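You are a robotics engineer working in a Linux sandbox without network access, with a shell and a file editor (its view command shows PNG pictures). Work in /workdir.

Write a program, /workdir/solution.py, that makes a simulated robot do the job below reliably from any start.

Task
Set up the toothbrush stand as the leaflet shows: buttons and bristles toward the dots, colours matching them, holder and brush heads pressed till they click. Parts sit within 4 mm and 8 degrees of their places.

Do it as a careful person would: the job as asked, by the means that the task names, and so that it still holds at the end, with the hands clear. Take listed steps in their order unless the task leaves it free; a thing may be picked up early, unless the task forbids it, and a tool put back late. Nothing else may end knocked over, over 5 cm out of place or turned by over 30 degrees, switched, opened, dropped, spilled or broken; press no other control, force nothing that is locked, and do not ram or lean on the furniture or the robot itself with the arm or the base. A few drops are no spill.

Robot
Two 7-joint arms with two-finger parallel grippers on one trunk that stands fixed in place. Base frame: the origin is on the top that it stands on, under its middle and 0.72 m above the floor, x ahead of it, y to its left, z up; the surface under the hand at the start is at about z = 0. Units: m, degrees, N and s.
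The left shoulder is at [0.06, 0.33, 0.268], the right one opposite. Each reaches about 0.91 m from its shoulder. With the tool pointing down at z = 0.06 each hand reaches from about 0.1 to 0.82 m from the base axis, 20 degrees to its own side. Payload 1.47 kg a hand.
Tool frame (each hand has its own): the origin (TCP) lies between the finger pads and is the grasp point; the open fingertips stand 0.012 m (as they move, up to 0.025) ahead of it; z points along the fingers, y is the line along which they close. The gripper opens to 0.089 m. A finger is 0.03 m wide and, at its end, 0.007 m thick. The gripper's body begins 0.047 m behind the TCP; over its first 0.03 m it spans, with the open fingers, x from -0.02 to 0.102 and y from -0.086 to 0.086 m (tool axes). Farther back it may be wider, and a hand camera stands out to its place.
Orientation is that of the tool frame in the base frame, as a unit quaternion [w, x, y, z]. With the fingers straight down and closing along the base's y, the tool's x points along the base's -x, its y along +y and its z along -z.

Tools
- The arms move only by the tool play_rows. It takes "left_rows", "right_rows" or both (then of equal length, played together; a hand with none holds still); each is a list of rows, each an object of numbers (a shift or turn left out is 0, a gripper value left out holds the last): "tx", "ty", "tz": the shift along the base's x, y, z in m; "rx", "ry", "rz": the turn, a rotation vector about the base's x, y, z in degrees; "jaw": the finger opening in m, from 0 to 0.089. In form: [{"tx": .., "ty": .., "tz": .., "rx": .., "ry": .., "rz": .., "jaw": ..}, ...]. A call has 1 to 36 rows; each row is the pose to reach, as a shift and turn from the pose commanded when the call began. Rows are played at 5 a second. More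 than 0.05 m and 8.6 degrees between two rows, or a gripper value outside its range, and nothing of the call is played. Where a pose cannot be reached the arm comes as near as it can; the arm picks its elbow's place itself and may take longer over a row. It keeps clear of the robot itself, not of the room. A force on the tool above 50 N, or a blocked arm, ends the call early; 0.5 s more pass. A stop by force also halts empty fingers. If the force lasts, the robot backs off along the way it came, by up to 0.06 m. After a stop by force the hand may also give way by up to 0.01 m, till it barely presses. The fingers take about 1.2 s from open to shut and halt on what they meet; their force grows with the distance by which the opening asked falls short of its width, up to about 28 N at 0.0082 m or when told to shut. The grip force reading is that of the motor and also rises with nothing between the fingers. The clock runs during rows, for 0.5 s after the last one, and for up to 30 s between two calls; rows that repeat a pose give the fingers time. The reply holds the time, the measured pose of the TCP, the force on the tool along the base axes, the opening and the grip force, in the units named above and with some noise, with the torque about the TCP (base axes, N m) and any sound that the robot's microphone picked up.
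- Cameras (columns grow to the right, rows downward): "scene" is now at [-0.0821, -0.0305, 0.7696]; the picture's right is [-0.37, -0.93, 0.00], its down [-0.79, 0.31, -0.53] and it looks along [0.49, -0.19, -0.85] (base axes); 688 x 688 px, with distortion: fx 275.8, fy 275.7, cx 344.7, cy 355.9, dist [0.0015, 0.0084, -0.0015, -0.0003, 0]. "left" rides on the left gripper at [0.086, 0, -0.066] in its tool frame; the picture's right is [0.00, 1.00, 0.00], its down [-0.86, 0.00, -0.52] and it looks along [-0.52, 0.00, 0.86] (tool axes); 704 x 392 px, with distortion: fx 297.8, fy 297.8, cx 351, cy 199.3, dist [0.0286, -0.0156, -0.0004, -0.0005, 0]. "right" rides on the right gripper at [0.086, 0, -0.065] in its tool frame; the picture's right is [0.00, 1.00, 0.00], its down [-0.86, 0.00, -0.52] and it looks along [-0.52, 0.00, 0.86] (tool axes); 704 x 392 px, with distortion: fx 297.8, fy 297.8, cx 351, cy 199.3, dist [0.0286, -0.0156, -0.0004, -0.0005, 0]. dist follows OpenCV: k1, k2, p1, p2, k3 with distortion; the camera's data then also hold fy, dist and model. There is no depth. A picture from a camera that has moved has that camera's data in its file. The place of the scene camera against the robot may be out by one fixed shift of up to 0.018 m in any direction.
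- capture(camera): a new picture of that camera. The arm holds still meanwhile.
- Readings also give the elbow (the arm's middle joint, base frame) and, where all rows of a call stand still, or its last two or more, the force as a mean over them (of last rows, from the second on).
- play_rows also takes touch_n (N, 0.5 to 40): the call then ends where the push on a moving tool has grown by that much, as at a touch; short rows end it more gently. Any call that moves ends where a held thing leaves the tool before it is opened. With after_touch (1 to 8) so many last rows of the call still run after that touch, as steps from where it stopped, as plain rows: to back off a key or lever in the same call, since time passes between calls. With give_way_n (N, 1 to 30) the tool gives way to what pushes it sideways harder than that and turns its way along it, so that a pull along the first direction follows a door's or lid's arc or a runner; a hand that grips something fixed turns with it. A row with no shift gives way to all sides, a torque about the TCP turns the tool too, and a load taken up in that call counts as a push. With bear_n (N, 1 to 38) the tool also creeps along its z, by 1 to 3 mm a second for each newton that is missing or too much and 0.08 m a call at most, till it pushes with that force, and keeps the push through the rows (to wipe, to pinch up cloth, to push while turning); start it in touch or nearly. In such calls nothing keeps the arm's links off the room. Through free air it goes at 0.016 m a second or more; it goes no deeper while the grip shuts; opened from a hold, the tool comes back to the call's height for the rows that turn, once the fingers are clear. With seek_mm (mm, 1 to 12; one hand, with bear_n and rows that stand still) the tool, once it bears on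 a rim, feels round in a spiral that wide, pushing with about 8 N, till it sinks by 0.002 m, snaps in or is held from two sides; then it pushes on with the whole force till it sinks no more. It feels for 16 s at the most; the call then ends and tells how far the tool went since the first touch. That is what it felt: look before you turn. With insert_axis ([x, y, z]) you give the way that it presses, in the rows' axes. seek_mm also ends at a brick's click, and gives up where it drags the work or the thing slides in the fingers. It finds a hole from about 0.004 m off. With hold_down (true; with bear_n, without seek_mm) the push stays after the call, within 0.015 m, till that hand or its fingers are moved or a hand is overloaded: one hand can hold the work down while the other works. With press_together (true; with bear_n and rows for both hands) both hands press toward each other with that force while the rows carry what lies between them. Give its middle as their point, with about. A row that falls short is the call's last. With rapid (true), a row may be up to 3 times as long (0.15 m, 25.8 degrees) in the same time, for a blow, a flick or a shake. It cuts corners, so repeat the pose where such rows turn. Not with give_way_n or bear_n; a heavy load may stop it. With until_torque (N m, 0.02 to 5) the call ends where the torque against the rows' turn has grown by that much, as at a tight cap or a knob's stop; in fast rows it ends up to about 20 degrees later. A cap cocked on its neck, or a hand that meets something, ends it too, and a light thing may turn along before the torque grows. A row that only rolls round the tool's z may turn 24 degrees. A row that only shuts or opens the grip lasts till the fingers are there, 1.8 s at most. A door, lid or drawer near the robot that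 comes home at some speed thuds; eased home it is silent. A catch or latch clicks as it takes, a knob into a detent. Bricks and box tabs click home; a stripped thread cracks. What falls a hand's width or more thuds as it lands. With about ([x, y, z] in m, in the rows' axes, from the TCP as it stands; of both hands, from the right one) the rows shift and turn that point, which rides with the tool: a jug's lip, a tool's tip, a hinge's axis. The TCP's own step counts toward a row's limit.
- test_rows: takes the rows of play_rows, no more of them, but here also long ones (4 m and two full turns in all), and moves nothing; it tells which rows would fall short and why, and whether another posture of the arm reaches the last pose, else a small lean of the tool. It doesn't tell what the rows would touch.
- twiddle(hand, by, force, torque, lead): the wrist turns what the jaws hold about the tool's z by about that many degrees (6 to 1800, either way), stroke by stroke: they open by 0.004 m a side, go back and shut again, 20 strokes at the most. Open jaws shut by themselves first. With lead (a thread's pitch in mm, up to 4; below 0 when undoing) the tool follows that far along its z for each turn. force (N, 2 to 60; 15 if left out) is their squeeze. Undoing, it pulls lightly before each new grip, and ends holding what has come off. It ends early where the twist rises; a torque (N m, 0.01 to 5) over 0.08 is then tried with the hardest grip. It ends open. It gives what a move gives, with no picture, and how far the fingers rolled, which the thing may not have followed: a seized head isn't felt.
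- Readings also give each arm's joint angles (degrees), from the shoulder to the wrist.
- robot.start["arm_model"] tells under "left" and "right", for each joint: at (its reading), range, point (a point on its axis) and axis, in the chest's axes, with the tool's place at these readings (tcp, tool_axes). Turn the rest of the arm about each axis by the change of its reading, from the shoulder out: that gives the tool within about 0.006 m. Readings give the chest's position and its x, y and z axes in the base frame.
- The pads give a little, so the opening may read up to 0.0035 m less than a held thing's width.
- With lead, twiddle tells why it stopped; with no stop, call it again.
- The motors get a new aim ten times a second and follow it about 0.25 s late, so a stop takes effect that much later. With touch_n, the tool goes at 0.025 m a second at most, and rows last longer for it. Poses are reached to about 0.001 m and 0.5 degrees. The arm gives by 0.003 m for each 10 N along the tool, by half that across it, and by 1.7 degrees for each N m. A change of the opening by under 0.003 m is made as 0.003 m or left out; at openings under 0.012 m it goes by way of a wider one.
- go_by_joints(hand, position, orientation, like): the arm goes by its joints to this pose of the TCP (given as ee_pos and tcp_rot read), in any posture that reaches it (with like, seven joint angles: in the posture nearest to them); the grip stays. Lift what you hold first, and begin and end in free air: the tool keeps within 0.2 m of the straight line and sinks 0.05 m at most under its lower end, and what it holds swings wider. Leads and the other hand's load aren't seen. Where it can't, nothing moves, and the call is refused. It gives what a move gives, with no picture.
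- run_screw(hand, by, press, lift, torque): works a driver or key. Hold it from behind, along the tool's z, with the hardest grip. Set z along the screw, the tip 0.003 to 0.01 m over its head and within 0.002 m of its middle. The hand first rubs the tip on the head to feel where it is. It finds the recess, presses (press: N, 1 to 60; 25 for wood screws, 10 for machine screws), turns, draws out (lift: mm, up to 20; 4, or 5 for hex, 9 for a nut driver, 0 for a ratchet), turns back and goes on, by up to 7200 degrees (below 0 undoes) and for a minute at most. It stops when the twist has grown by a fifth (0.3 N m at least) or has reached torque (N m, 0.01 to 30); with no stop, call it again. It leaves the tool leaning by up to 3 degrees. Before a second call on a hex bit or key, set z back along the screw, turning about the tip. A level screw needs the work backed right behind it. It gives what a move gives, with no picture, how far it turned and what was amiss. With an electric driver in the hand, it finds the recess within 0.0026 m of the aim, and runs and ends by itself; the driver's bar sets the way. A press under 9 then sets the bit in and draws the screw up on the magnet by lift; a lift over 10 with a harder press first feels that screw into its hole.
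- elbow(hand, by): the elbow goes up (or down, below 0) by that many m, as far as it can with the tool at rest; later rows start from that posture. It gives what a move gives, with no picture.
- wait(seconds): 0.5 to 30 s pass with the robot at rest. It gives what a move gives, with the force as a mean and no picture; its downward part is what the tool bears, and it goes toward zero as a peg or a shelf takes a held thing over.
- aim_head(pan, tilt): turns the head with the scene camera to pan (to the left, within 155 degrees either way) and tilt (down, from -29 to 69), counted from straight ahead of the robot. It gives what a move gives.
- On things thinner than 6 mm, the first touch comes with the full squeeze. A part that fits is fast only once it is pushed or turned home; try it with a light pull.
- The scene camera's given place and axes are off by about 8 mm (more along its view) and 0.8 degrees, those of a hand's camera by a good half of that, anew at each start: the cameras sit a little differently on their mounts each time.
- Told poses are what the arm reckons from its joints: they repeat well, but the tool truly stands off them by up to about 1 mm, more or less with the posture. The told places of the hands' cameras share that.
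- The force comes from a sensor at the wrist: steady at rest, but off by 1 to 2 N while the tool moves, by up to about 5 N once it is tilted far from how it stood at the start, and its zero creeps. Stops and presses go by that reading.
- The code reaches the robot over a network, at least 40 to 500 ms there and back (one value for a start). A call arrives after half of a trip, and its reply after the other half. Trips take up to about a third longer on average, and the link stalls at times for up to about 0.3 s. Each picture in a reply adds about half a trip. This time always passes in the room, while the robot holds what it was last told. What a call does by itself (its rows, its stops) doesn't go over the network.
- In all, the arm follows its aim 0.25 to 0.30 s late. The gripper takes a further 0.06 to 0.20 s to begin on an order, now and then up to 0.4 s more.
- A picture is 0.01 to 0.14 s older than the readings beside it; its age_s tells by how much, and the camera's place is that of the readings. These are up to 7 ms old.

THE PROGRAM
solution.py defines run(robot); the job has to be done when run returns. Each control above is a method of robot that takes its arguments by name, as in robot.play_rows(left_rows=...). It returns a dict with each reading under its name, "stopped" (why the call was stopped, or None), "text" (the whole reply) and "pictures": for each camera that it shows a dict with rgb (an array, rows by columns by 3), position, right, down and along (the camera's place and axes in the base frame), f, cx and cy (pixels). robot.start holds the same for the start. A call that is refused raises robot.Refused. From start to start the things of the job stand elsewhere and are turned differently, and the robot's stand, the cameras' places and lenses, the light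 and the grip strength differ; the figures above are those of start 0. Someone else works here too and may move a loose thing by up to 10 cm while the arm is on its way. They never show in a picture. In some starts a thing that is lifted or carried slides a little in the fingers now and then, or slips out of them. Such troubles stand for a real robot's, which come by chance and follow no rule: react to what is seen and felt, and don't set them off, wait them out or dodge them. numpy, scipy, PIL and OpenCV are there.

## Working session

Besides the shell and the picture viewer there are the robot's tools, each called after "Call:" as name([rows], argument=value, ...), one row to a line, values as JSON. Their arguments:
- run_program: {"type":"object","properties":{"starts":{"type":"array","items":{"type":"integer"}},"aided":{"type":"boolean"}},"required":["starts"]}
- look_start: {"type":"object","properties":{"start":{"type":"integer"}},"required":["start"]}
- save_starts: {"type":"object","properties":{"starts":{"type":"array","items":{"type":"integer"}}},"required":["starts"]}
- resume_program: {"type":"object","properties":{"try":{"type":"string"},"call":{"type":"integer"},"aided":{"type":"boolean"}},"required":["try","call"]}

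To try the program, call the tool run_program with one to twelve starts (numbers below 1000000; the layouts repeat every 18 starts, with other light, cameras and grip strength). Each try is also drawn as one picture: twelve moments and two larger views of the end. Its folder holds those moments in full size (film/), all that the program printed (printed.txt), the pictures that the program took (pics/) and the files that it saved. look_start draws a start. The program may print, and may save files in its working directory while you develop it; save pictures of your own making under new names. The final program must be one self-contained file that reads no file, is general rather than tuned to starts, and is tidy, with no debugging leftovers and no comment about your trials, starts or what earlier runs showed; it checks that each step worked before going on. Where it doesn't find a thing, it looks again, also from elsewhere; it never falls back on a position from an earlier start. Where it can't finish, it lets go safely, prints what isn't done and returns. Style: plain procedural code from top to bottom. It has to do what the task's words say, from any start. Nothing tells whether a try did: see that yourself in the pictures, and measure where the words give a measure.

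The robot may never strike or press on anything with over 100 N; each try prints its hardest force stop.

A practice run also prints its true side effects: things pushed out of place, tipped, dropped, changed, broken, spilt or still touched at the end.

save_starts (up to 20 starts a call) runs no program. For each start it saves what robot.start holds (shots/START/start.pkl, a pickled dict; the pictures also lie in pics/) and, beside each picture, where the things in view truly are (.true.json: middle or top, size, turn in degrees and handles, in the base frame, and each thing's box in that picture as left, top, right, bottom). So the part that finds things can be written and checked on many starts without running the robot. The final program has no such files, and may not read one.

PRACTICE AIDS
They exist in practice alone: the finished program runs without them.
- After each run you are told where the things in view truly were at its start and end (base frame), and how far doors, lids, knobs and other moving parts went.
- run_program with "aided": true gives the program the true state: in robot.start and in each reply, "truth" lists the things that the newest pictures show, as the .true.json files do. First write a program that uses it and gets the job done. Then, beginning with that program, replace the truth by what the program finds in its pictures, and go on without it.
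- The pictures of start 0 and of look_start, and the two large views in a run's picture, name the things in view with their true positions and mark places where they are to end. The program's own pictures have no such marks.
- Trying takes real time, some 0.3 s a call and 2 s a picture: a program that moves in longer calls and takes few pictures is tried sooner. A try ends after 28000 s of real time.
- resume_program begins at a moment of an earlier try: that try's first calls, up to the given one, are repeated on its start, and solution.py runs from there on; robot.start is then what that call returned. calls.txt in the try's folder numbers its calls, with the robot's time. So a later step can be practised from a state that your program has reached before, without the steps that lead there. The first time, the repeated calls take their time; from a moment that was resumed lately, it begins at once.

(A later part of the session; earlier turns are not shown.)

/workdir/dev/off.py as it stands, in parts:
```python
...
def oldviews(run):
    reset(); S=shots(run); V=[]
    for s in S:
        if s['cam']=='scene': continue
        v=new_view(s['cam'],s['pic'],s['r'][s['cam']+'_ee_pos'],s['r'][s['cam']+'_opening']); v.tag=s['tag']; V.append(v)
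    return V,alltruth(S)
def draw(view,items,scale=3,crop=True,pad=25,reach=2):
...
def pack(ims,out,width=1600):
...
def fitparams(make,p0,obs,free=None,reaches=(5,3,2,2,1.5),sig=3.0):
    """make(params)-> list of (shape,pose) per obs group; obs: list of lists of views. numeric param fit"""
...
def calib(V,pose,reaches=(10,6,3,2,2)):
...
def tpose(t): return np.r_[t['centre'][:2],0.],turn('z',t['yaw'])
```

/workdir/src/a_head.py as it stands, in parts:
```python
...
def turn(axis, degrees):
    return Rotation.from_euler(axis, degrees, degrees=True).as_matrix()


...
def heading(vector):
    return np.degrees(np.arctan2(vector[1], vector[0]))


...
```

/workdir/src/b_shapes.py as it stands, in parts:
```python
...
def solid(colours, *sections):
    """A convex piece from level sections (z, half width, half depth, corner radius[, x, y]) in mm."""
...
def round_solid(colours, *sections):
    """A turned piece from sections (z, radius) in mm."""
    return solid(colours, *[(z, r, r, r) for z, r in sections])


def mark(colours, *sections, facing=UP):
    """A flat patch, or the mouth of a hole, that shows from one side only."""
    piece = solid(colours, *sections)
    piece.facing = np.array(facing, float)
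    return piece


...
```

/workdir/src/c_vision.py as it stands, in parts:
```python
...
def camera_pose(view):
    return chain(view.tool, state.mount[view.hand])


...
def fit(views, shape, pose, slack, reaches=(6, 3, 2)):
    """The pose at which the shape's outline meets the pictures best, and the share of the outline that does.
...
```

```bash
cd /workdir; cat src/a_head.py src/b_shapes.py src/c_vision.py
```

```text
"""Sets up the toothbrush stand: holder, tube, timer, tumbler, handles, rings, heads, covers.

Lengths are in metres (shapes are written in millimetres), angles in degrees.
A pose is a pair (position, rotation matrix) in the robot's base frame.
"""
from types import SimpleNamespace

import cv2
import numpy as np
from scipy.spatial.transform import Rotation

# ---------------------------------------------------------------- geometry

UP = np.array([0.0, 0.0, 1.0])
LEVEL = np.eye(3)


def turn(axis, degrees):
    return Rotation.from_euler(axis, degrees, degrees=True).as_matrix()


def mm(*values):
    return np.array(values, float) / 1000


def put(pose, points):
    """Points given in the frame of a pose, in the frame that the pose is given in."""
    return points @ pose[1].T + pose[0]


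def chain(a, b):
    return put(a, b[0]), a[1] @ b[1]


def invert(pose):
    return -pose[1].T @ pose[0], pose[1].T


def shifted(pose, shift):
    return pose[0] + shift, pose[1]


def nudged(pose, step):
    """The pose after a shift and a turn (radians) that are given in its own axes."""
    return chain(pose, (step[:3], Rotation.from_rotvec(step[3:]).as_matrix()))


def angle_between(a, b):
    return np.degrees(Rotation.from_matrix(a @ b.T).magnitude())


def heading(vector):
    return np.degrees(np.arctan2(vector[1], vector[0]))


def distance(a, b):
    return float(np.linalg.norm(a - b))

# ---------------------------------------------------------------- the parts

def solid(colours, *sections):
    """A convex piece from level sections (z, half width, half depth, corner radius[, x, y]) in mm."""
    points = []
    quarter = np.radians(np.linspace(0, 90, 7))
    for z, a, b, r, *centre in sections:
        x, y = a - min(r, a) * (1 - np.cos(quarter)), b - min(r, b) * (1 - np.sin(quarter))
        outline = np.c_[np.r_[x, -x[::-1], -x, x[::-1]], np.r_[y, y[::-1], -y, -y[::-1]]]
        points.append(np.c_[outline + (centre or 0), np.full(len(outline), z)] / 1000)
    return SimpleNamespace(colours=colours, points=np.vstack(points), facing=None)


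def round_solid(colours, *sections):
    """A turned piece from sections (z, radius) in mm."""
    return solid(colours, *[(z, r, r, r) for z, r in sections])


def mark(colours, *sections, facing=UP):
    """A flat patch, or the mouth of a hole, that shows from one side only."""
    piece = solid(colours, *sections)
    piece.facing = np.array(facing, float)
    return piece


def box_corners(low, high):
    return np.array([[x, y, z] for x in (low[0], high[0]) for y in (low[1], high[1]) for z in (low[2], high[2])])


def fingertip(opening):
    """How far the fingertips stand ahead of the TCP: the fingers ride on a linkage."""
    return np.sqrt(0.055 ** 2 - (opening / 2 - 0.009) ** 2) - 0.030


def finger_boxes(opening):
    """Boxes (low corner, high corner) in the tool frame round both fingers and their links."""
    tip, pad = fingertip(opening), opening / 2
    boxes = []
    for half, outer, start, end in mm((15.5, 7, 17, 0), (15.5, 12.5, 40, 17), (17, 21, 50, 38), (17, 42, 75, 50)):
        boxes.append((np.array([-half, pad, tip - start]), np.array([half, pad + outer, tip - end])))
        boxes.append((np.array([-half, -pad - outer, tip - start]), np.array([half, -pad, tip - end])))
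    return boxes

# ---------------------------------------------------------------- pictures and colours

CAMERA_AXES = np.array([[0, 1, 0], [-0.8556, 0, -0.5176], [-0.5176, 0, 0.8556]]).T
CAMERA = (mm(86.5, 0, -66.7), Rotation.from_matrix(CAMERA_AXES).as_matrix())
TABLE_SHADE = np.array([0.39, 0.48, 0.61])      # the table top's colour against white

# Each colour is a stretch in the plane (log red/green, log blue/yellow) of a white-balanced picture.
HUES = {
    "white": ((0.01, -0.03), (-0.03, 0.05)), "table": ((-0.14, 0.20), (-0.22, 0.31)),
    "blue": ((-0.25, 0.47), (-0.60, 0.85)), "teal": ((-0.58, 0.36), (-1.20, 0.62)),
    "green": ((-0.24, 0.08), (-0.42, 0.13)), "purple": ((0.10, 0.30), (0.30, 0.45)),
    "red": ((0.42, -0.12), (1.30, -0.55)), "orange": ((0.38, -0.52), (0.60, -1.15)),
    "yellow": ((0.07, -0.58), (0.12, -1.20)), "wood": ((0.08, -0.19), (0.14, -0.38)),
}


def hue_tables():
    """For each colour, how much of each place in the colour plane belongs to it."""
    grid = np.stack(np.meshgrid(*[np.linspace(-1.6, 1.6, 256)] * 2, indexing="ij"), -1)
    gaps = []
    for start, end in np.array(list(HUES.values())):
        along = np.clip((grid - start) @ (end - start) / np.sum((end - start) ** 2), 0, 1)
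        gaps.append(np.linalg.norm(grid - start - along[..., None] * (end - start), axis=-1))
    weights = np.exp(-(np.array(gaps) - np.min(gaps, 0)) / 0.03)
    return dict(zip(HUES, (weights / weights.sum(0)).astype(np.float32)))


HUE_TABLES = hue_tables()


def table_colour(rgb):
    pixels = rgb[::4, ::4].reshape(-1, 3).astype(float)
    red, green, blue = pixels.T
    bluish = (blue > 1.1 * red) & (blue > 0.98 * green) & (green > red) & (green > 50) & (green < 160)
    return np.median(pixels[bluish], 0) if bluish.mean() > 0.1 else None


def likeness(view, pixels, colours):
    """How far (0 to 1) each pixel has one of these colours."""
    level = np.log((pixels + 8) / (state.white[view.hand] + 8))
    red, green, blue = level[..., 0], level[..., 1], level[..., 2]
    light = (red + green + blue) / 3
    if colours == "black":
        return np.clip((-1.05 - light) / 0.25, 0, 1)
    cell = [np.clip((v + 1.6) * 80, 0, 255).astype(np.intp) for v in (red - green, blue - (red + green) / 2)]
    total = 0
    for name in colours.split():
        darkest = -1.1 if name in ("white", "wood", "table") else -2.4
        total = total + HUE_TABLES[name][cell[0], cell[1]] * np.clip((light - darkest) / 0.2 + 1, 0, 1)
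    return total


def camera_pose(view):
    return chain(view.tool, state.mount[view.hand])


def project(view, points):
    """Pixel places of points; those behind the camera land far outside of the picture."""
    local = put(invert(camera_pose(view)), points)
    depth = np.maximum(local[..., 2], 1e-3)
    x, y = np.clip(local[..., 0] / depth, -1.7, 1.7), np.clip(local[..., 1] / depth, -1.2, 1.2)
    k1, k2, p1, p2 = view.dist[:4]
    r2 = x * x + y * y
    grow = 1 + r2 * (k1 + k2 * r2)
    u = view.cx + view.fx * (x * grow + 2 * p1 * x * y + p2 * (r2 + 2 * x * x))
    v = view.cy + view.fy * (y * grow + p1 * (r2 + 2 * y * y) + 2 * p2 * x * y)
    return np.stack([u, v], -1)


def sample(image, places):
    places = places.astype(np.float32)
    return cv2.remap(image, places[..., 0], places[..., 1], cv2.INTER_LINEAR)


def new_view(hand, picture, position, opening):
    """A picture with the tool's pose and a mask of the pixels that the fingers leave free."""
    axes = np.array([picture["right"], picture["down"], picture["along"]]).T
    view = SimpleNamespace(
        hand=hand, rgb=np.ascontiguousarray(picture["rgb"]), opening=opening,
        tool=(np.array(position), Rotation.from_matrix(axes @ CAMERA[1].T).as_matrix()),
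        fx=picture["f"], fy=picture["fy"], cx=picture["cx"], cy=picture["cy"], dist=picture["dist"])
    table = table_colour(view.rgb)
    if table is not None and len(state.tables[hand]) < 12:
        state.tables[hand].append(table)
        state.white[hand] = (np.median(state.tables[hand], 0) / TABLE_SHADE).astype(np.float32)
    mask_fingers(view)
    return view


def mask_fingers(view):
    view.free = np.zeros(view.rgb.shape[:2], np.uint8)
    view.free[3:-3, 3:-3] = 1
    for low, high in finger_boxes(view.opening):
        corners = project(view, put(view.tool, box_corners(low, high)))
        outline = cv2.convexHull(np.round(corners).astype(np.int32))
        cv2.fillConvexPoly(view.free, outline, 0)
    view.free = cv2.erode(view.free, np.ones((5, 5), np.uint8))


# ---------------------------------------------------------------- fitting shapes to pictures

def outlines(view, shape, pose):
    """For each piece of a shape: points on its outline as the camera sees it, with their outward directions."""
    eye = put(invert(pose), camera_pose(view)[0])
    hulls = []
    for piece in shape:
        if piece.facing is not None:
            sight = eye - piece.points[0]
            if sight @ piece.facing < 0.25 * np.linalg.norm(sight):
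                continue
        points = put(pose, piece.points)
        places = project(view, points).astype(np.float32)
        order = cv2.convexHull(places, returnPoints=False)[:, 0]
        if len(order) < 3:
            continue
        sides = np.roll(places[order], -1, 0) - places[order]
        lengths = np.linalg.norm(sides, axis=1) + 1e-6
        hulls.append((piece, points[order], places[order], sides[:, ::-1] * [1, -1] / lengths[:, None], lengths))
    for piece, points, places, normals, lengths in hulls:
        ends = np.cumsum(lengths)
        count = int(np.clip(ends[-1] / 2.5, 8, 110))
        at = (np.arange(count) + 0.5) * ends[-1] / count
        side = np.searchsorted(ends, at)
        back = ((ends[side] - at) / lengths[side])[:, None]
        rim = back * points[side] + (1 - back) * points[(side + 1) % len(points)]
        spots = project(view, rim)
        shown = sample(view.free, spots[None])[0] > 0
        if piece.facing is None:
            for other, _, corners, outward, _ in hulls:
                if other is not piece and other.facing is None:
                    shown &= (spots @ outward.T - np.sum(corners * outward, 1)).max(1) > 1.5
        elif piece.colours == "hollow":
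            across = normals[side] @ np.array(camera_pose(view)[1].T[:2])
            shown &= np.isfinite(across[:, 0])
        if piece.colours and shown.any():
            yield piece, rim[shown], spots[shown], normals[side][shown]


def find_edges(view, piece, spots, normals, reach):
    """How far (pixels) along each normal the piece's edge lies in the picture, and how clear that edge is."""
    steps = np.arange(-reach - 3, reach + 3.01, 0.5)
    line = spots[:, None] + steps[:, None] * normals[:, None]
    beside = 0.8 * normals[:, None, ::-1] * [1, -1]
    profile = sum(sample(view.rgb, line + k * beside).astype(np.float32) for k in (-1, 0, 1)) / 3
    change = (profile[:, 7:-5] - profile[:, 5:-7]) * (200 / state.white[view.hand])
    if piece.colours == "hollow":
        slope = np.maximum(change.sum(-1), 0) / 3 ** 0.5
        trust = 1 - likeness(view, profile[:, 8:-4], "black")
    else:
        slope = np.linalg.norm(change, axis=-1)
        like = likeness(view, profile, piece.colours)
        inside, outside = (like[:, :-12] + like[:, 2:-10]) / 2, (like[:, 10:-2] + like[:, 12:]) / 2
        trust = inside * (1 - 0.85 * outside)
    steps = steps[6:-6]
    peak = np.zeros_like(slope, bool)
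    peak[:, 1:-1] = (slope[:, 1:-1] >= slope[:, :-2]) & (slope[:, 1:-1] > slope[:, 2:])
    clear = np.sqrt(np.minimum(slope / 12, 4)) * trust * peak * (slope > 3) * (sample(view.free, line[:, 6:-6]) > 0)
    best = np.clip(np.argmax(clear * np.exp(-0.5 * (steps / reach) ** 2), 1), 1, len(steps) - 2)
    rows = np.arange(len(spots))
    before, top, after = (slope[rows, best + k] for k in (-1, 0, 1))
    fine = np.clip((before - after) / (2 * (before - 2 * top + after) - 1e-6), -0.5, 0.5)
    return steps[best] + 0.5 * fine, np.clip(clear[rows, best] / 0.5 - 0.2, 0, 1)


def measure(view, shape, pose, reach):
    """Outline points, how their pixels move outward per metre, the misses (pixels) and their weights."""
    found = [(rim, spots, normals, *find_edges(view, piece, spots, normals, reach))
             for piece, rim, spots, normals in outlines(view, shape, pose)]
    if not found:
        return np.zeros((0, 3)), np.zeros((0, 3)), np.zeros(0), np.zeros(0)
    rim, spots, normals, miss, weight = (np.concatenate(column) for column in zip(*found))
    moved = project(view, rim[:, None] + 1e-4 * LEVEL) - spots[:, None]
    return rim, np.einsum("nij,nj->ni", moved, normals) / 1e-4, miss, weight


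def lever(pose, points, rates):
    """How the outline's pixels move with a shift and a turn of the pose in its own axes."""
    return np.hstack([rates @ pose[1], np.cross(points - pose[0], rates) @ pose[1]])


def robust_step(rates, miss, weight, slack, pull, scale):
    """Least squares that discounts stray edges; each unknown is drawn toward pull, to within its slack."""
    step = np.zeros(len(slack))
    for loose in (4, 2, 1, 1, 1):
        share = weight / (1 + ((miss - rates @ step) / (scale * loose)) ** 2) ** 2
        step = np.linalg.solve(rates.T * share @ rates + np.diag(slack ** -2.0), rates.T * share @ miss + pull / slack ** 2)
    return step


def fit(views, shape, pose, slack, reaches=(6, 3, 2)):
    """The pose at which the shape's outline meets the pictures best, and the share of the outline that does.

    slack: by how much the pose may give, as a shift (mm) and a turn (degrees) in its own axes.
    """
    slack = np.r_[mm(*slack[:3]), np.radians(slack[3:])] + 1e-7
    gone, support = np.zeros(6), 0.0
    for reach in reaches:
        points, rates, miss, weight = map(np.concatenate, zip(*[measure(v, shape, pose, reach) for v in views]))
        if len(miss) < 8:
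            return pose, 0.0
        rates = lever(pose, points, rates)
        step = robust_step(rates, miss, weight, slack, -gone, reach / 2.5)
        pose, gone = nudged(pose, step), gone + step
        support = float(np.mean(weight * (np.abs(miss - rates @ step) < 1)))
    return pose, support
```

```bash
cd /workdir; cat dev/off.py dev/mot.py dev/data.py; cat solution.py | tail -60
```

```text
"""offline helpers: load src modules in one namespace, build views from recorded runs"""
import sys,glob,pickle,os
os.environ['OMP_NUM_THREADS']='1'
sys.path.insert(0,'/workdir/dev')
from data import shots,alltruth,RUNS
import numpy as np
for f in sorted(glob.glob('/workdir/src/*.py')): exec(compile(open(f).read(),f,'exec'))
if 'state' not in globals(): state=SimpleNamespace()
def reset():
    state.mount={h:CAMERA for h in('left','right')}; state.tables={h:[] for h in('left','right')}; state.white={h:np.full(3,200,np.float32) for h in('left','right')}
def oldviews(run):
    reset(); S=shots(run); V=[]
    for s in S:
        if s['cam']=='scene': continue
        v=new_view(s['cam'],s['pic'],s['r'][s['cam']+'_ee_pos'],s['r'][s['cam']+'_opening']); v.tag=s['tag']; V.append(v)
    return V,alltruth(S)
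def draw(view,items,scale=3,crop=True,pad=25,reach=2):
    im=cv2.resize(view.rgb[:,:,::-1],None,fx=scale,fy=scale,interpolation=cv2.INTER_CUBIC); allp=[]
    for shape,pose in items:
        for piece,rim,spots,normals in outlines(view,shape,pose):
            m,wt=find_edges(view,piece,spots,normals,reach); allp.append(spots)
            for s,n,d,k in zip(spots,normals,m,wt):
                cv2.circle(im,tuple(np.round((s+.5)*scale-.5).astype(int)),1,(0,255,0) if k>.5 and abs(d)<1 else (0,0,255),-1)
    if crop and allp:
        a=np.vstack(allp); lo=np.maximum(a.min(0)-pad,0)*scale; hi=(a.max(0)+pad)*scale
        im=im[int(lo[1]):int(hi[1]),int(lo[0]):int(hi[0])]
    return np.ascontiguousarray(im[::-1,::-1])
def pack(ims,out,width=1600):
    rows=[];cur=[];w=0
    for i in ims:
        i=i[:,:width]
        if w+i.shape[1]>width and cur: rows.append(cur);cur=[];w=0
        cur.append(i);w+=i.shape[1]+2
    rows.append(cur); H=sum(max(i.shape[0] for i in r)+2 for r in rows); M=np.zeros((H,width,3),np.uint8); y=0
    for r in rows:
        x=0
        for i in r: M[y:y+i.shape[0],x:x+i.shape[1]]=i; x+=i.shape[1]+2
        y+=max(i.shape[0] for i in r)+2
    cv2.imwrite(out,M)
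def fitparams(make,p0,obs,free=None,reaches=(5,3,2,2,1.5),sig=3.0):
    """make(params)-> list of (shape,pose) per obs group; obs: list of lists of views. numeric param fit"""
    keys=[k for k in p0 if free is None or k in free]; p=dict(p0)
    for reach in reaches:
        J=[];M=[];Wt=[]
        base=make(p); pert=[make({**p,k:p[k]+0.1}) for k in keys]
        for g,views in enumerate(obs):
            shape,pose=base[g]
            for v in views:
                for piece,rim,spots,normals in outlines(v,shape,pose):
                    m,wt=find_edges(v,piece,spots,normals,reach); i=[q is piece for q in shape].index(True)
                    sup=lambda sh,po:(project(v,put(po,sh[i].points))@normals.T).max(0)
                    s0=sup(shape,pose)
                    J.append(np.array([(sup(*q[g])-s0)/0.1 for q in pert]).T);M.append(m);Wt.append(wt)
        J,M,Wt=np.vstack(J),np.concatenate(M),np.concatenate(Wt)
        st=robust_step(J,M,Wt,np.full(len(keys),sig),np.array([p0[k]-p[k] for k in keys]),reach/2.5)
        for k,s in zip(keys,st): p[k]+=s
    print({k:round(float(p[k]),2) for k in keys},'support',round(float(np.mean(Wt*(abs(M-J@st)<1))),2),'med',round(float(np.median(abs(M-J@st)[Wt>.5])),2))
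    return p
BASE=[solid('white',(0,125,66,12.8),(26,125,66,12.8)),mark('hollow',(26,25.6,25.6,25.6,-78,31)),mark('hollow',(26,53,23.5,4.8,50,31))]+[mark('hollow',(26,15,12.5,8.3,x,-28)) for x in(-87,-29,29,87)]+[mark(c,(26,6.3,6.3,6.3,x,-53)) for x,c in zip((-87,-29,29,87),('blue','red','yellow','purple'))]
def calib(V,pose,reaches=(10,6,3,2,2)):
    h=V[0].hand
    for reach in reaches:
        J=[];M=[];Wt=[]
        for v in V:
            P,g,m,wt=measure(v,BASE,pose,reach); J.append(np.c_[lever(pose,P,g),-lever(camera_pose(v),P,g)]);M.append(m);Wt.append(wt)
        st=robust_step(np.vstack(J),np.concatenate(M),np.concatenate(Wt),np.r_[.01,.01,.001,1e-3,1e-3,.1,.005,.005,.005,.01,.01,.01],np.zeros(12),reach/2.5)
        pose=nudged(pose,st[:6]); state.mount[h]=nudged(state.mount[h],st[6:])
    for v in V: mask_fingers(v)
    return pose
def tpose(t): return np.r_[t['centre'][:2],0.],turn('z',t['yaw'])
import numpy as np, cv2, json, os, pickle, time
from scipy.spatial.transform import Rotation
np.set_printoptions(precision=4,suppress=True,linewidth=200)
HANDS=('left','right'); SIDE={'left':1,'right':-1}
SHOULDER={h:np.array([0.06,0.33*SIDE[h],0.268]) for h in HANDS}
CAM=np.array([0.086,0,-0.066]); AL=np.array([-0.5176,0,0.8556])
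class W: pass
w=W()
LOG=open('log.txt','w')
def log(*a): print(*a,file=LOG,flush=True)
def rot(axis,deg): return Rotation.from_euler(axis,deg,degrees=True).as_matrix()
def tool(yaw,tilt=0): return rot('z',yaw)@rot('y',-tilt)@np.diag([-1.,1,-1])
def reading(h):
    q=w.r[h+'_tcp_rot']
    return np.array(w.r[h+'_ee_pos']),Rotation.from_quat([*q[1:],q[0]]).as_matrix()
def bearing(h,p): return np.degrees(np.arctan2(p[1]-SHOULDER[h][1],p[0]-SHOULDER[h][0]))
def yaw_tilt(R):
    yaw=np.degrees(np.arctan2(-R[0,1],R[1,1])); z=rot('z',-yaw)@R[:,2]
    return yaw,np.degrees(np.arctan2(z[0],-z[2]))
def row(h,p,R):
    p0,R0=w.cmd[h]
    return dict(zip(('tx','ty','tz','rx','ry','rz'),map(float,np.r_[p-p0,Rotation.from_matrix(R@R0.T).as_rotvec(degrees=True)])))
def line(a,b,step=0.045):
    d=b[0]-a[0]; rv=Rotation.from_matrix(b[1]@a[1].T).as_rotvec()
    n=int(max(1,np.ceil(np.linalg.norm(d)/step),np.ceil(np.degrees(np.linalg.norm(rv))/8.3)))
    return [(a[0]+d*k/n,Rotation.from_rotvec(rv*k/n).as_matrix()@a[1]) for k in range(1,n+1)]
def play(h,poses,jaw=None,**kw):
    for k in range(0,len(poses),20):
        part=poses[k:k+20]; rows=[row(h,*q) for q in part]
        if jaw is not None:
            for r in rows: r['jaw']=float(jaw)
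        w.r=w.robot.play_rows(**{h+'_rows':rows},**kw)
        w.cmd[h]=part[-1]
        p,R=reading(h)
        off=np.linalg.norm(p-part[-1][0]); ang=np.degrees(Rotation.from_matrix(R@part[-1][1].T).magnitude())
        extra=[k for k in w.r if not k.startswith(('left_','right_','chest','head pan','left joints','right joints')) and k not in('stopped','text','time_s','pictures','truth')]
        log(f"t{w.r['time_s']} {h} {p} yt{np.round(yaw_tilt(R))} off {off*1000:.1f} {ang:.1f} F{w.r[h+'_ft_force']} jaw {w.r[h+'_opening']} {w.r[h+'_finger_force']} q{np.round(w.r[h+'_joint angles']).astype(int)}",w.r['stopped'] or '',[(k,w.r[k]) for k in extra] or '')
        if w.r['stopped'] or off>0.004 or ang>2 or 'bear_n' in kw:
            w.cmd[h]=(p,R); return False
    return True
def swing(h,a,b,phi0=None):
    c=SHOULDER[h]
    def cyl(q):
        yaw,tilt=yaw_tilt(q[1]); th=bearing(h,q[0])
        return np.array([np.hypot(*(q[0]-c)[:2]),th,q[0][2],(yaw-th)%360,tilt])
    u,v=cyl(a),cyl(b)
    if phi0 is not None: u[3]+=360*round((phi0-u[3])/360)
    for n in range(1,200):
        out=[]
        for k in range(1,n+1):
            r,th,z,phi,tilt=u+(v-u)*k/n
            out.append((np.array([c[0]+r*np.cos(np.radians(th)),c[1]+r*np.sin(np.radians(th)),z]),tool(phi+th,tilt)))
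        if all(len(line(x,y))==1 for x,y in zip([a]+out,out)): return out
def route(h,p,R,z=0.33):
    a=w.cmd[h]; p=np.array(p,float)
    up=(np.r_[a[0][:2],max(z,a[0][2])],a[1]); over=(np.r_[p[:2],max(z,p[2])],R)
    out=(line(a,up) if up[0][2]>a[0][2]+1e-4 else [])+swing(h,up,over,180+SIDE[h]*w.r[h+'_joint angles'][6])
    return out+(line(over,(p,R)) if over[0][2]>p[2]+1e-4 else [])
def travel(h,p,R,z=0.33,jaw=None): return play(h,route(h,p,R,z),jaw)
def move(h,p,R=None,jaw=None,step=0.045,**kw): return play(h,line(w.cmd[h],(np.array(p,float),w.cmd[h][1] if R is None else R),step),jaw,**kw)
def shot(h,tag=''):
    r=w.robot.capture(camera=h); pic=r['pictures'][h]
    w.shots.append(dict(cam=h,tag=tag,r={k:v for k,v in w.r.items() if k not in('pictures','text','truth')},truth=r.get('truth'),pic={k:v for k,v in pic.items() if k!='rgb'}))
    pickle.dump(w.shots,open('shots.pkl','wb'))
    return pic
def viewpose(t,yaw,tilt,dist,off=0):
    R=tool(yaw,tilt)
    return np.array(t)-dist*(R@rot('y',off)@AL)-R@CAM,R
def begin(robot):
    w.robot=robot; w.r=robot.start; w.shots=[]; w.cmd={h:reading(h) for h in HANDS}
def polar(h,r,th,z,phi,tilt=0):
    s=SIDE[h]; c=SHOULDER[h]
    return np.array([c[0]+r*np.cos(np.radians(th)),c[1]+s*r*np.sin(np.radians(th)),z]),tool(s*(th+phi),tilt)
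import numpy as np, cv2, pickle, json, glob, sys
from scipy.spatial.transform import Rotation
np.set_printoptions(precision=4,suppress=True,linewidth=200)
def shots(run):
    S=pickle.load(open(f'/workdir/runs/{run}/shots.pkl','rb'))
    fs=sorted(glob.glob(f'/workdir/runs/{run}/pics/*.png'))[3:]
    for s,f in zip(S,fs):
        assert f.endswith(s['cam']+'.png')
        s['pic']['rgb']=cv2.imread(f)[:,:,::-1].copy(); s['file']=f
    return S
def alltruth(S):
    T={}
    for s in S:
        t=s['truth'] or []
        for x in (t['things'] if isinstance(t,dict) else t):
            if not any(y['name']==x['name'] and np.linalg.norm(np.subtract(y['centre'],x['centre']))<0.005 for y in T.values()): T[len(T)]=x
    return list(T.values())
RUNS=['008_start%d'%s for s in (18,20,21,23,26,29,31,35)]
def rz(a): return Rotation.from_euler('z',a,degrees=True).as_matrix()
def proj(p,P,d=None):
    R=np.array([p['right'],p['down'],p['along']]).T; o=np.array(p['position'])
    f=1
    if d is not None:
        o=o+R@d[:3]; R=R@Rotation.from_rotvec(d[3:6]).as_matrix(); f=1+(d[6] if len(d)>6 else 0)
    c=(P-o)@R; x=c[...,0]/c[...,2]; y=c[...,1]/c[...,2]; r2=x*x+y*y; k1,k2,p1,p2,_=p['dist']
    s=1+k1*r2+k2*r2*r2
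    return np.stack([p['cx']+f*p['f']*(x*s+2*p1*x*y+p2*(r2+2*x*x)),p['cy']+f*p['fy']*(y*s+p1*(r2+2*y*y)+2*p2*x*y)],-1)
def ortho(p,c,yaw,z,hx,hy,res,d=None):
    X,Y=np.meshgrid(np.arange(-hx,hx+1e-9,res),np.arange(hy,-hy-1e-9,-res))
    P=np.stack([X,Y,0*X],-1)@rz(yaw).T+[c[0],c[1],z]
    uv=proj(p,P,d).astype(np.float32)
    return cv2.remap(p['rgb'],uv[...,0],uv[...,1],cv2.INTER_CUBIC)
        if w.r['stopped'] or off>0.004 or ang>2 or 'bear_n' in kw:
            w.cmd[h]=(p,R); return False
    return True
def swing(h,a,b,phi0=None):
    c=SHOULDER[h]
    def cyl(q):
        yaw,tilt=yaw_tilt(q[1]); th=bearing(h,q[0])
        return np.array([np.hypot(*(q[0]-c)[:2]),th,q[0][2],(yaw-th)%360,tilt])
    u,v=cyl(a),cyl(b)
    if phi0 is not None: u[3]+=360*round((phi0-u[3])/360)
    for n in range(1,200):
        out=[]
        for k in range(1,n+1):
            r,th,z,phi,tilt=u+(v-u)*k/n
            out.append((np.array([c[0]+r*np.cos(np.radians(th)),c[1]+r*np.sin(np.radians(th)),z]),tool(phi+th,tilt)))
        if all(len(line(x,y))==1 for x,y in zip([a]+out,out)): return out
def route(h,p,R,z=0.33):
    a=w.cmd[h]; p=np.array(p,float)
    up=(np.r_[a[0][:2],max(z,a[0][2])],a[1]); over=(np.r_[p[:2],max(z,p[2])],R)
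    out=(line(a,up) if up[0][2]>a[0][2]+1e-4 else [])+swing(h,up,over,180+SIDE[h]*w.r[h+'_joint angles'][6])
    return out+(line(over,(p,R)) if over[0][2]>p[2]+1e-4 else [])
def travel(h,p,R,z=0.33,jaw=None): return play(h,route(h,p,R,z),jaw)
def move(h,p,R=None,jaw=None,step=0.045,**kw): return play(h,line(w.cmd[h],(np.array(p,float),w.cmd[h][1] if R is None else R),step),jaw,**kw)
def shot(h,tag=''):
    r=w.robot.capture(camera=h); pic=r['pictures'][h]
    w.shots.append(dict(cam=h,tag=tag,r={k:v for k,v in w.r.items() if k not in('pictures','text','truth')},truth=r.get('truth'),pic={k:v for k,v in pic.items() if k!='rgb'}))
    pickle.dump(w.shots,open('shots.pkl','wb'))
    return pic
def viewpose(t,yaw,tilt,dist,off=0):
    R=tool(yaw,tilt)
    return np.array(t)-dist*(R@rot('y',off)@AL)-R@CAM,R
def begin(robot):
    w.robot=robot; w.r=robot.start; w.shots=[]; w.cmd={h:reading(h) for h in HANDS}
def polar(h,r,th,z,phi,tilt=0):
    s=SIDE[h]; c=SHOULDER[h]
    return np.array([c[0]+r*np.cos(np.radians(th)),c[1]+s*r*np.sin(np.radians(th)),z]),tool(s*(th+phi),tilt)
def go(h,pr,z,tag):
    travel(h,*pr,z=z); play(h,[w.cmd[h]]*2); shot(h,tag)
def run(robot):
    begin(robot)
    h='right'; o='left'
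    travel(o,*polar(o,0.24,-10,0.42,-40 if (SIDE[o]*w.r[o+'_joint angles'][6])*SIDE[o]>0 else 40),z=0.42)
    c=np.array([0.346,-0.31,0.026]); th=bearing(h,c)
    for phi,tilt,d in [(200,-15,0.30),(270,0,0.3),(330,-15,0.3),(150,0,0.3),(90,-20,0.3),(30,0,0.3)]:
        go(h,viewpose(c,th+phi,tilt,d,10),0.3,'base')
    go(h,viewpose([0.624,-0.527,0.08],64,35,0.2,0),0.25,'handle')
    go(h,viewpose([0.624,-0.527,0.08],19,20,0.2,0),0.25,'handle')
    go(h,viewpose([0.624,-0.527,0.09],-26,10,0.22,0),0.25,'handle')
    go(h,viewpose([0.624,-0.527,0.14],-60,-25,0.14,0),0.25,'handle')
    go(h,viewpose([0.38,-0.497,0.06],87,30,0.18,0),0.22,'tube')
    go(h,viewpose([0.38,-0.497,0.06],-3,20,0.19,0),0.22,'tube')
    go(h,viewpose([0.443,-0.583,0.04],90,25,0.16,0),0.22,'timer')
    go(h,viewpose([0.714,-0.468,0.04],50,10,0.22,0),0.22,'tumbler')
    go(h,viewpose([0.48,-0.42,0.03],-50,-20,0.24,0),0.25,'holder')
    go(h,viewpose([0.22,-0.03,0.05],45,10,0.18,0),0.22,'head')
    go(h,viewpose([0.22,-0.03,0.05],135,20,0.18,0),0.22,'head')
    go(h,viewpose([0.22,-0.03,0.05],180,10,0.18,0),0.22,'head')
    go(h,viewpose([0.186,-0.183,0.013],119,0,0.15,0),0.22,'cover')
    go(h,viewpose([0.186,-0.183,0.013],209,0,0.15,0),0.22,'cover')
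    go(h,viewpose([0.294,-0.159,0.004],140,0,0.15,0),0.22,'ring')
```

View /workdir/start0/pics/000_scene.png

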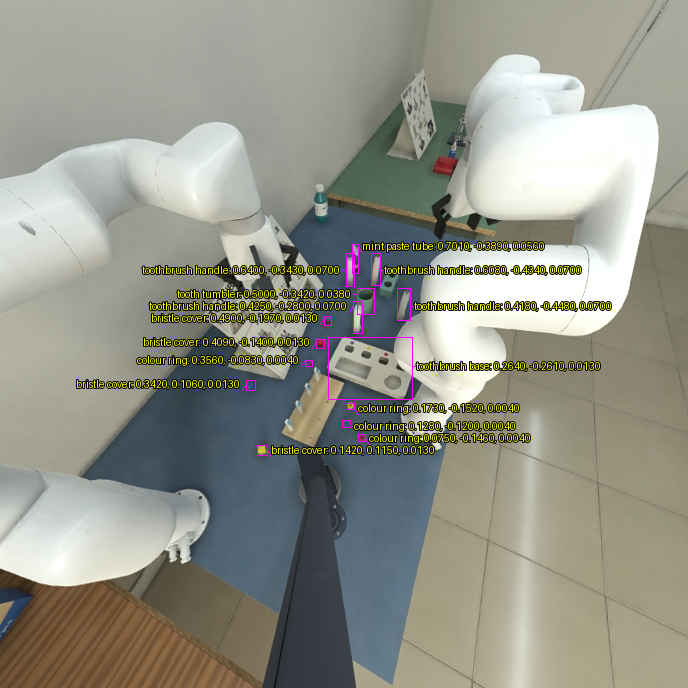

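```bash
cd /workdir; ls runs/009_start26 runs/009_start26/pics | head -60; cat > tmp/t.py <<'E'
exec(open('/workdir/dev/off.py').read())
V,T=oldviews('009_start26')
for t in T: print(t['name'],t.get('centre'),t.get('size'),t.get('yaw'))
print([v.tag for v in V])
pack([cv2.resize(v.rgb[::-1,::-1,::-1],None,fx=0.75,fy=0.75,interpolation=cv2.INTER_AREA) for v in V[6:]],'tmp/a.png',1600)
E
python tmp/t.py
```

```text
runs/009_start26:
calls.txt
film
film.png
log.txt
pics
printed.txt
shots.pkl
solution.py

runs/009_start26/pics:
000_left.json
000_left.png
000_right.json
000_right.png
000_scene.json
000_scene.png
006_right.json
006_right.png
010_right.json
010_right.png
014_right.json
014_right.png
019_right.json
019_right.png
023_right.json
023_right.png
027_right.json
027_right.png
031_right.json
031_right.png
035_right.json
035_right.png
042_right.json
042_right.png
046_right.json
046_right.png
051_right.json
051_right.png
055_right.json
055_right.png
059_right.json
059_right.png
063_right.json
063_right.png
069_right.json
069_right.png
073_right.json
073_right.png
078_right.json
078_right.png
081_right.json
081_right.png
085_right.json
085_right.png
089_right.json
089_right.png
093_right.json
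093_right.png
toothbrush base [0.346, -0.31, 0.013] [0.25, 0.132, 0.026] -147.0
toothbrush handle [0.573, -0.291, 0.07] [0.029, 0.024, 0.14] -66.0
colour ring [0.149, -0.241, 0.004] [0.018, 0.018, 0.008] -90.0
bristle cover [-0.032, -0.246, 0.013] [0.017, 0.021, 0.026] -6.0
toothbrush handle [0.616, -0.349, 0.07] [0.029, 0.024, 0.14] -76.0
colour ring [0.294, -0.159, 0.004] [0.018, 0.018, 0.008] 89.0
bristle cover [0.342, 0.044, 0.013] [0.017, 0.021, 0.026] -108.0
toothbrush handle [0.558, -0.419, 0.07] [0.029, 0.024, 0.14] -50.0
colour ring [0.272, 0.166, 0.004] [0.018, 0.018, 0.008] 41.0
bristle cover [0.061, -0.093, 0.013] [0.017, 0.021, 0.026] 49.0
toothbrush handle [0.624, -0.527, 0.07] [0.029, 0.024, 0.14] -26.0
colour ring [-0.041, -0.162, 0.004] [0.018, 0.018, 0.008] 36.0
bristle cover [0.186, -0.183, 0.013] [0.017, 0.021, 0.026] 29.0
tooth tumbler [0.714, -0.468, 0.038] [0.058, 0.058, 0.075] -73.0
mint paste tube [0.38, -0.497, 0.056] [0.041, 0.029, 0.112] 177.0
sand timer [0.443, -0.583, 0.038] [0.023, 0.023, 0.075] -161.0
toothbrush head [0.154, 0.018, 0.042] [0.015, 0.018, 0.068] -41.0
['base', 'base', 'base', 'base', 'base', 'base', 'handle', 'handle', 'handle', 'handle', 'tube', 'tube', 'timer', 'tumbler', 'holder', 'head', 'head', 'head', 'cover', 'cover', 'ring']
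```

View /workdir/tmp/a.png

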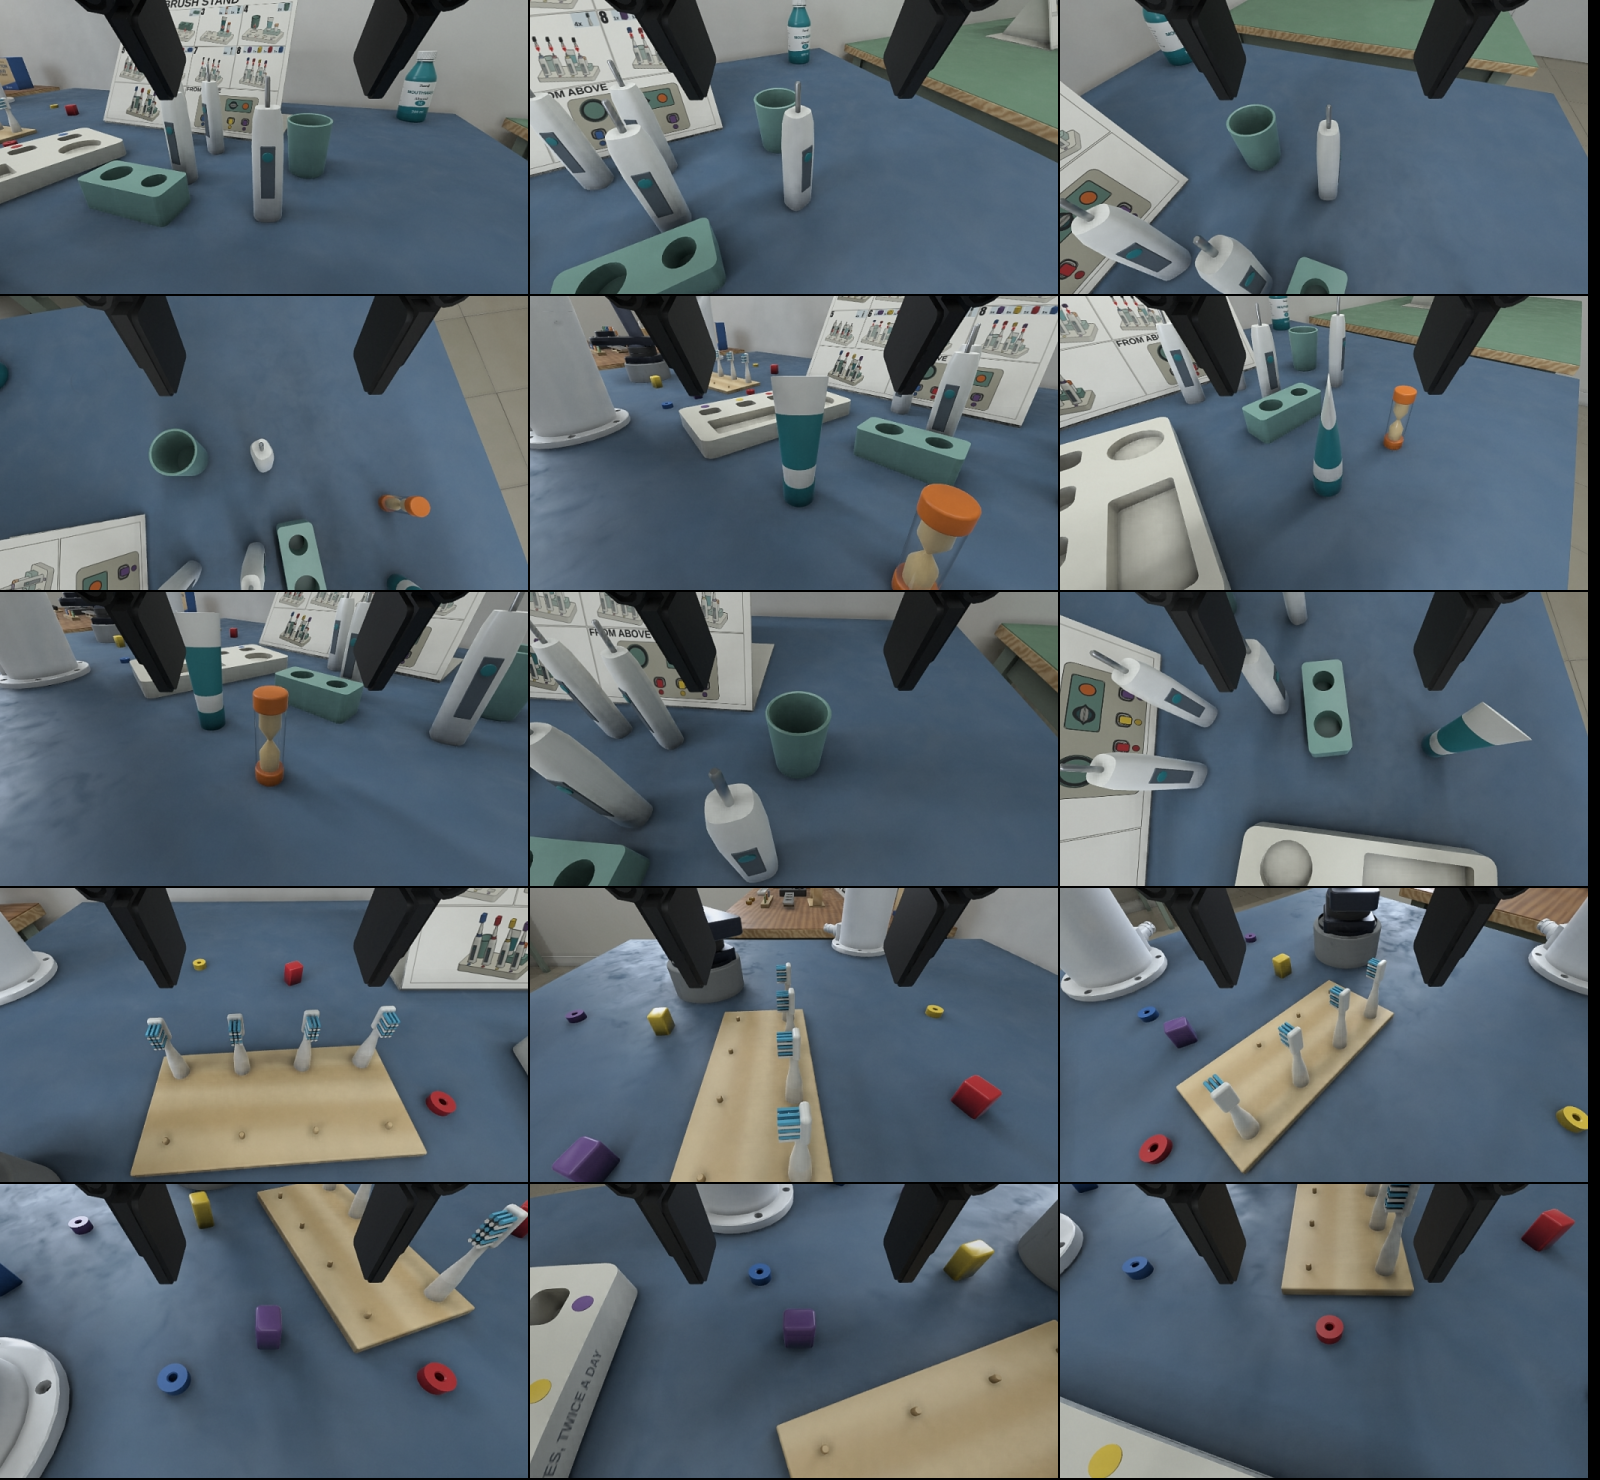

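```bash
cd /workdir; python - <<'E'
import re
s=open('src/c_vision.py').read()
s=s.replace('''        elif piece.colours == "hollow":
            across = normals[side] @ np.array(camera_pose(view)[1].T[:2])
            shown &= np.isfinite(across[:, 0])
''','')
open('src/c_vision.py','w').write(s)
E
cat > tmp/c9.py <<'E'
exec(open('/workdir/dev/off.py').read())
V,T=oldviews('009_start26')
bp=calib(V[:6],tpose(T[0]))
bp=calib(V[:6]+[V[14],V[11]],bp,(3,2,2))
def P(p,k=''): return np.array([p[k+'x']/1000,p[k+'y']/1000,p.get(k+'z',0)/1000]),turn('z',p.get(k+'yaw',0))
E
cat > tmp/t.py <<'E'
exec(open('/workdir/tmp/c9.py').read())
print(bp[0],heading(bp[1][:,0]),state.mount['right'][0])
# holder
def holder(p): return [solid('green',(0,p['a'],p['b'],p['r']),(p['h'],p['a'],p['b'],p['r'])),mark('hollow',(p['h'],p['r1'],p['r1'],p['r1'],p['x1'],0)),mark('hollow',(p['h'],p['r2'],p['r2'],p['r2'],p['x2'],0))]
p0=dict(x=485,y=-421,yaw=-45,a=52.5,b=23,r=5,h=36,r1=15,x1=-22,r2=12,x2=27)
obs=[V[i] for i in (6,7,10,11,12,14)]
best=[]
for dx in(-10,0,10):
  for dy in (-10,0,10):
    q=dict(p0,x=485+dx,y=-421+dy); po,s=fit(obs,holder(q),P(q),(15,15,0,0,0,10),(14,8,5,3,2)); best.append((s,po))
s,po=max(best,key=lambda t:t[0]); print(s,po[0],heading(po[1][:,0]))
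p0.update(x=po[0][0]*1000,y=po[0][1]*1000,yaw=heading(po[1][:,0]))
p=fitparams(lambda p:[(holder(p),P(p))],p0,[obs])
ims=[draw(v,[(holder(p),P(p))],4) for v in obs]
def tumbler(p): return [round_solid('green',(0,p['r0']),(p['h'],p['r1'])),mark('hollow',(p['h'],p['ri'],p['ri'],p['ri']))]
obs=[V[i] for i in (6,7,8,9,13)]
p=fitparams(lambda p:[(tumbler(p),P(p))],dict(x=714,y=-468,r0=24,r1=29,h=75,ri=26),[obs])
ims+=[draw(v,[(tumbler(p),P(p))],4) for v in obs]
pack(ims,'tmp/a.png')
E
python tmp/t.py
```

```text
[ 0.3457 -0.3099 -0.0004] -146.84558663653405 [ 0.088   0.0025 -0.0676]
0.4041137397289276 [ 0.5006 -0.4421 -0.    ] -44.33079065892037
{'x': 503.92, 'y': -445.06, 'yaw': -44.37, 'a': 52.51, 'b': 23.06, 'r': 6.21, 'h': 35.69, 'r1': 15.23, 'x1': -21.96, 'r2': 12.13, 'x2': 28.01} support 0.91 med 0.11
{'x': 714.16, 'y': -467.95, 'r0': 24.29, 'r1': 29.19, 'h': 74.37, 'ri': 26.03} support 0.81 med 0.19
```

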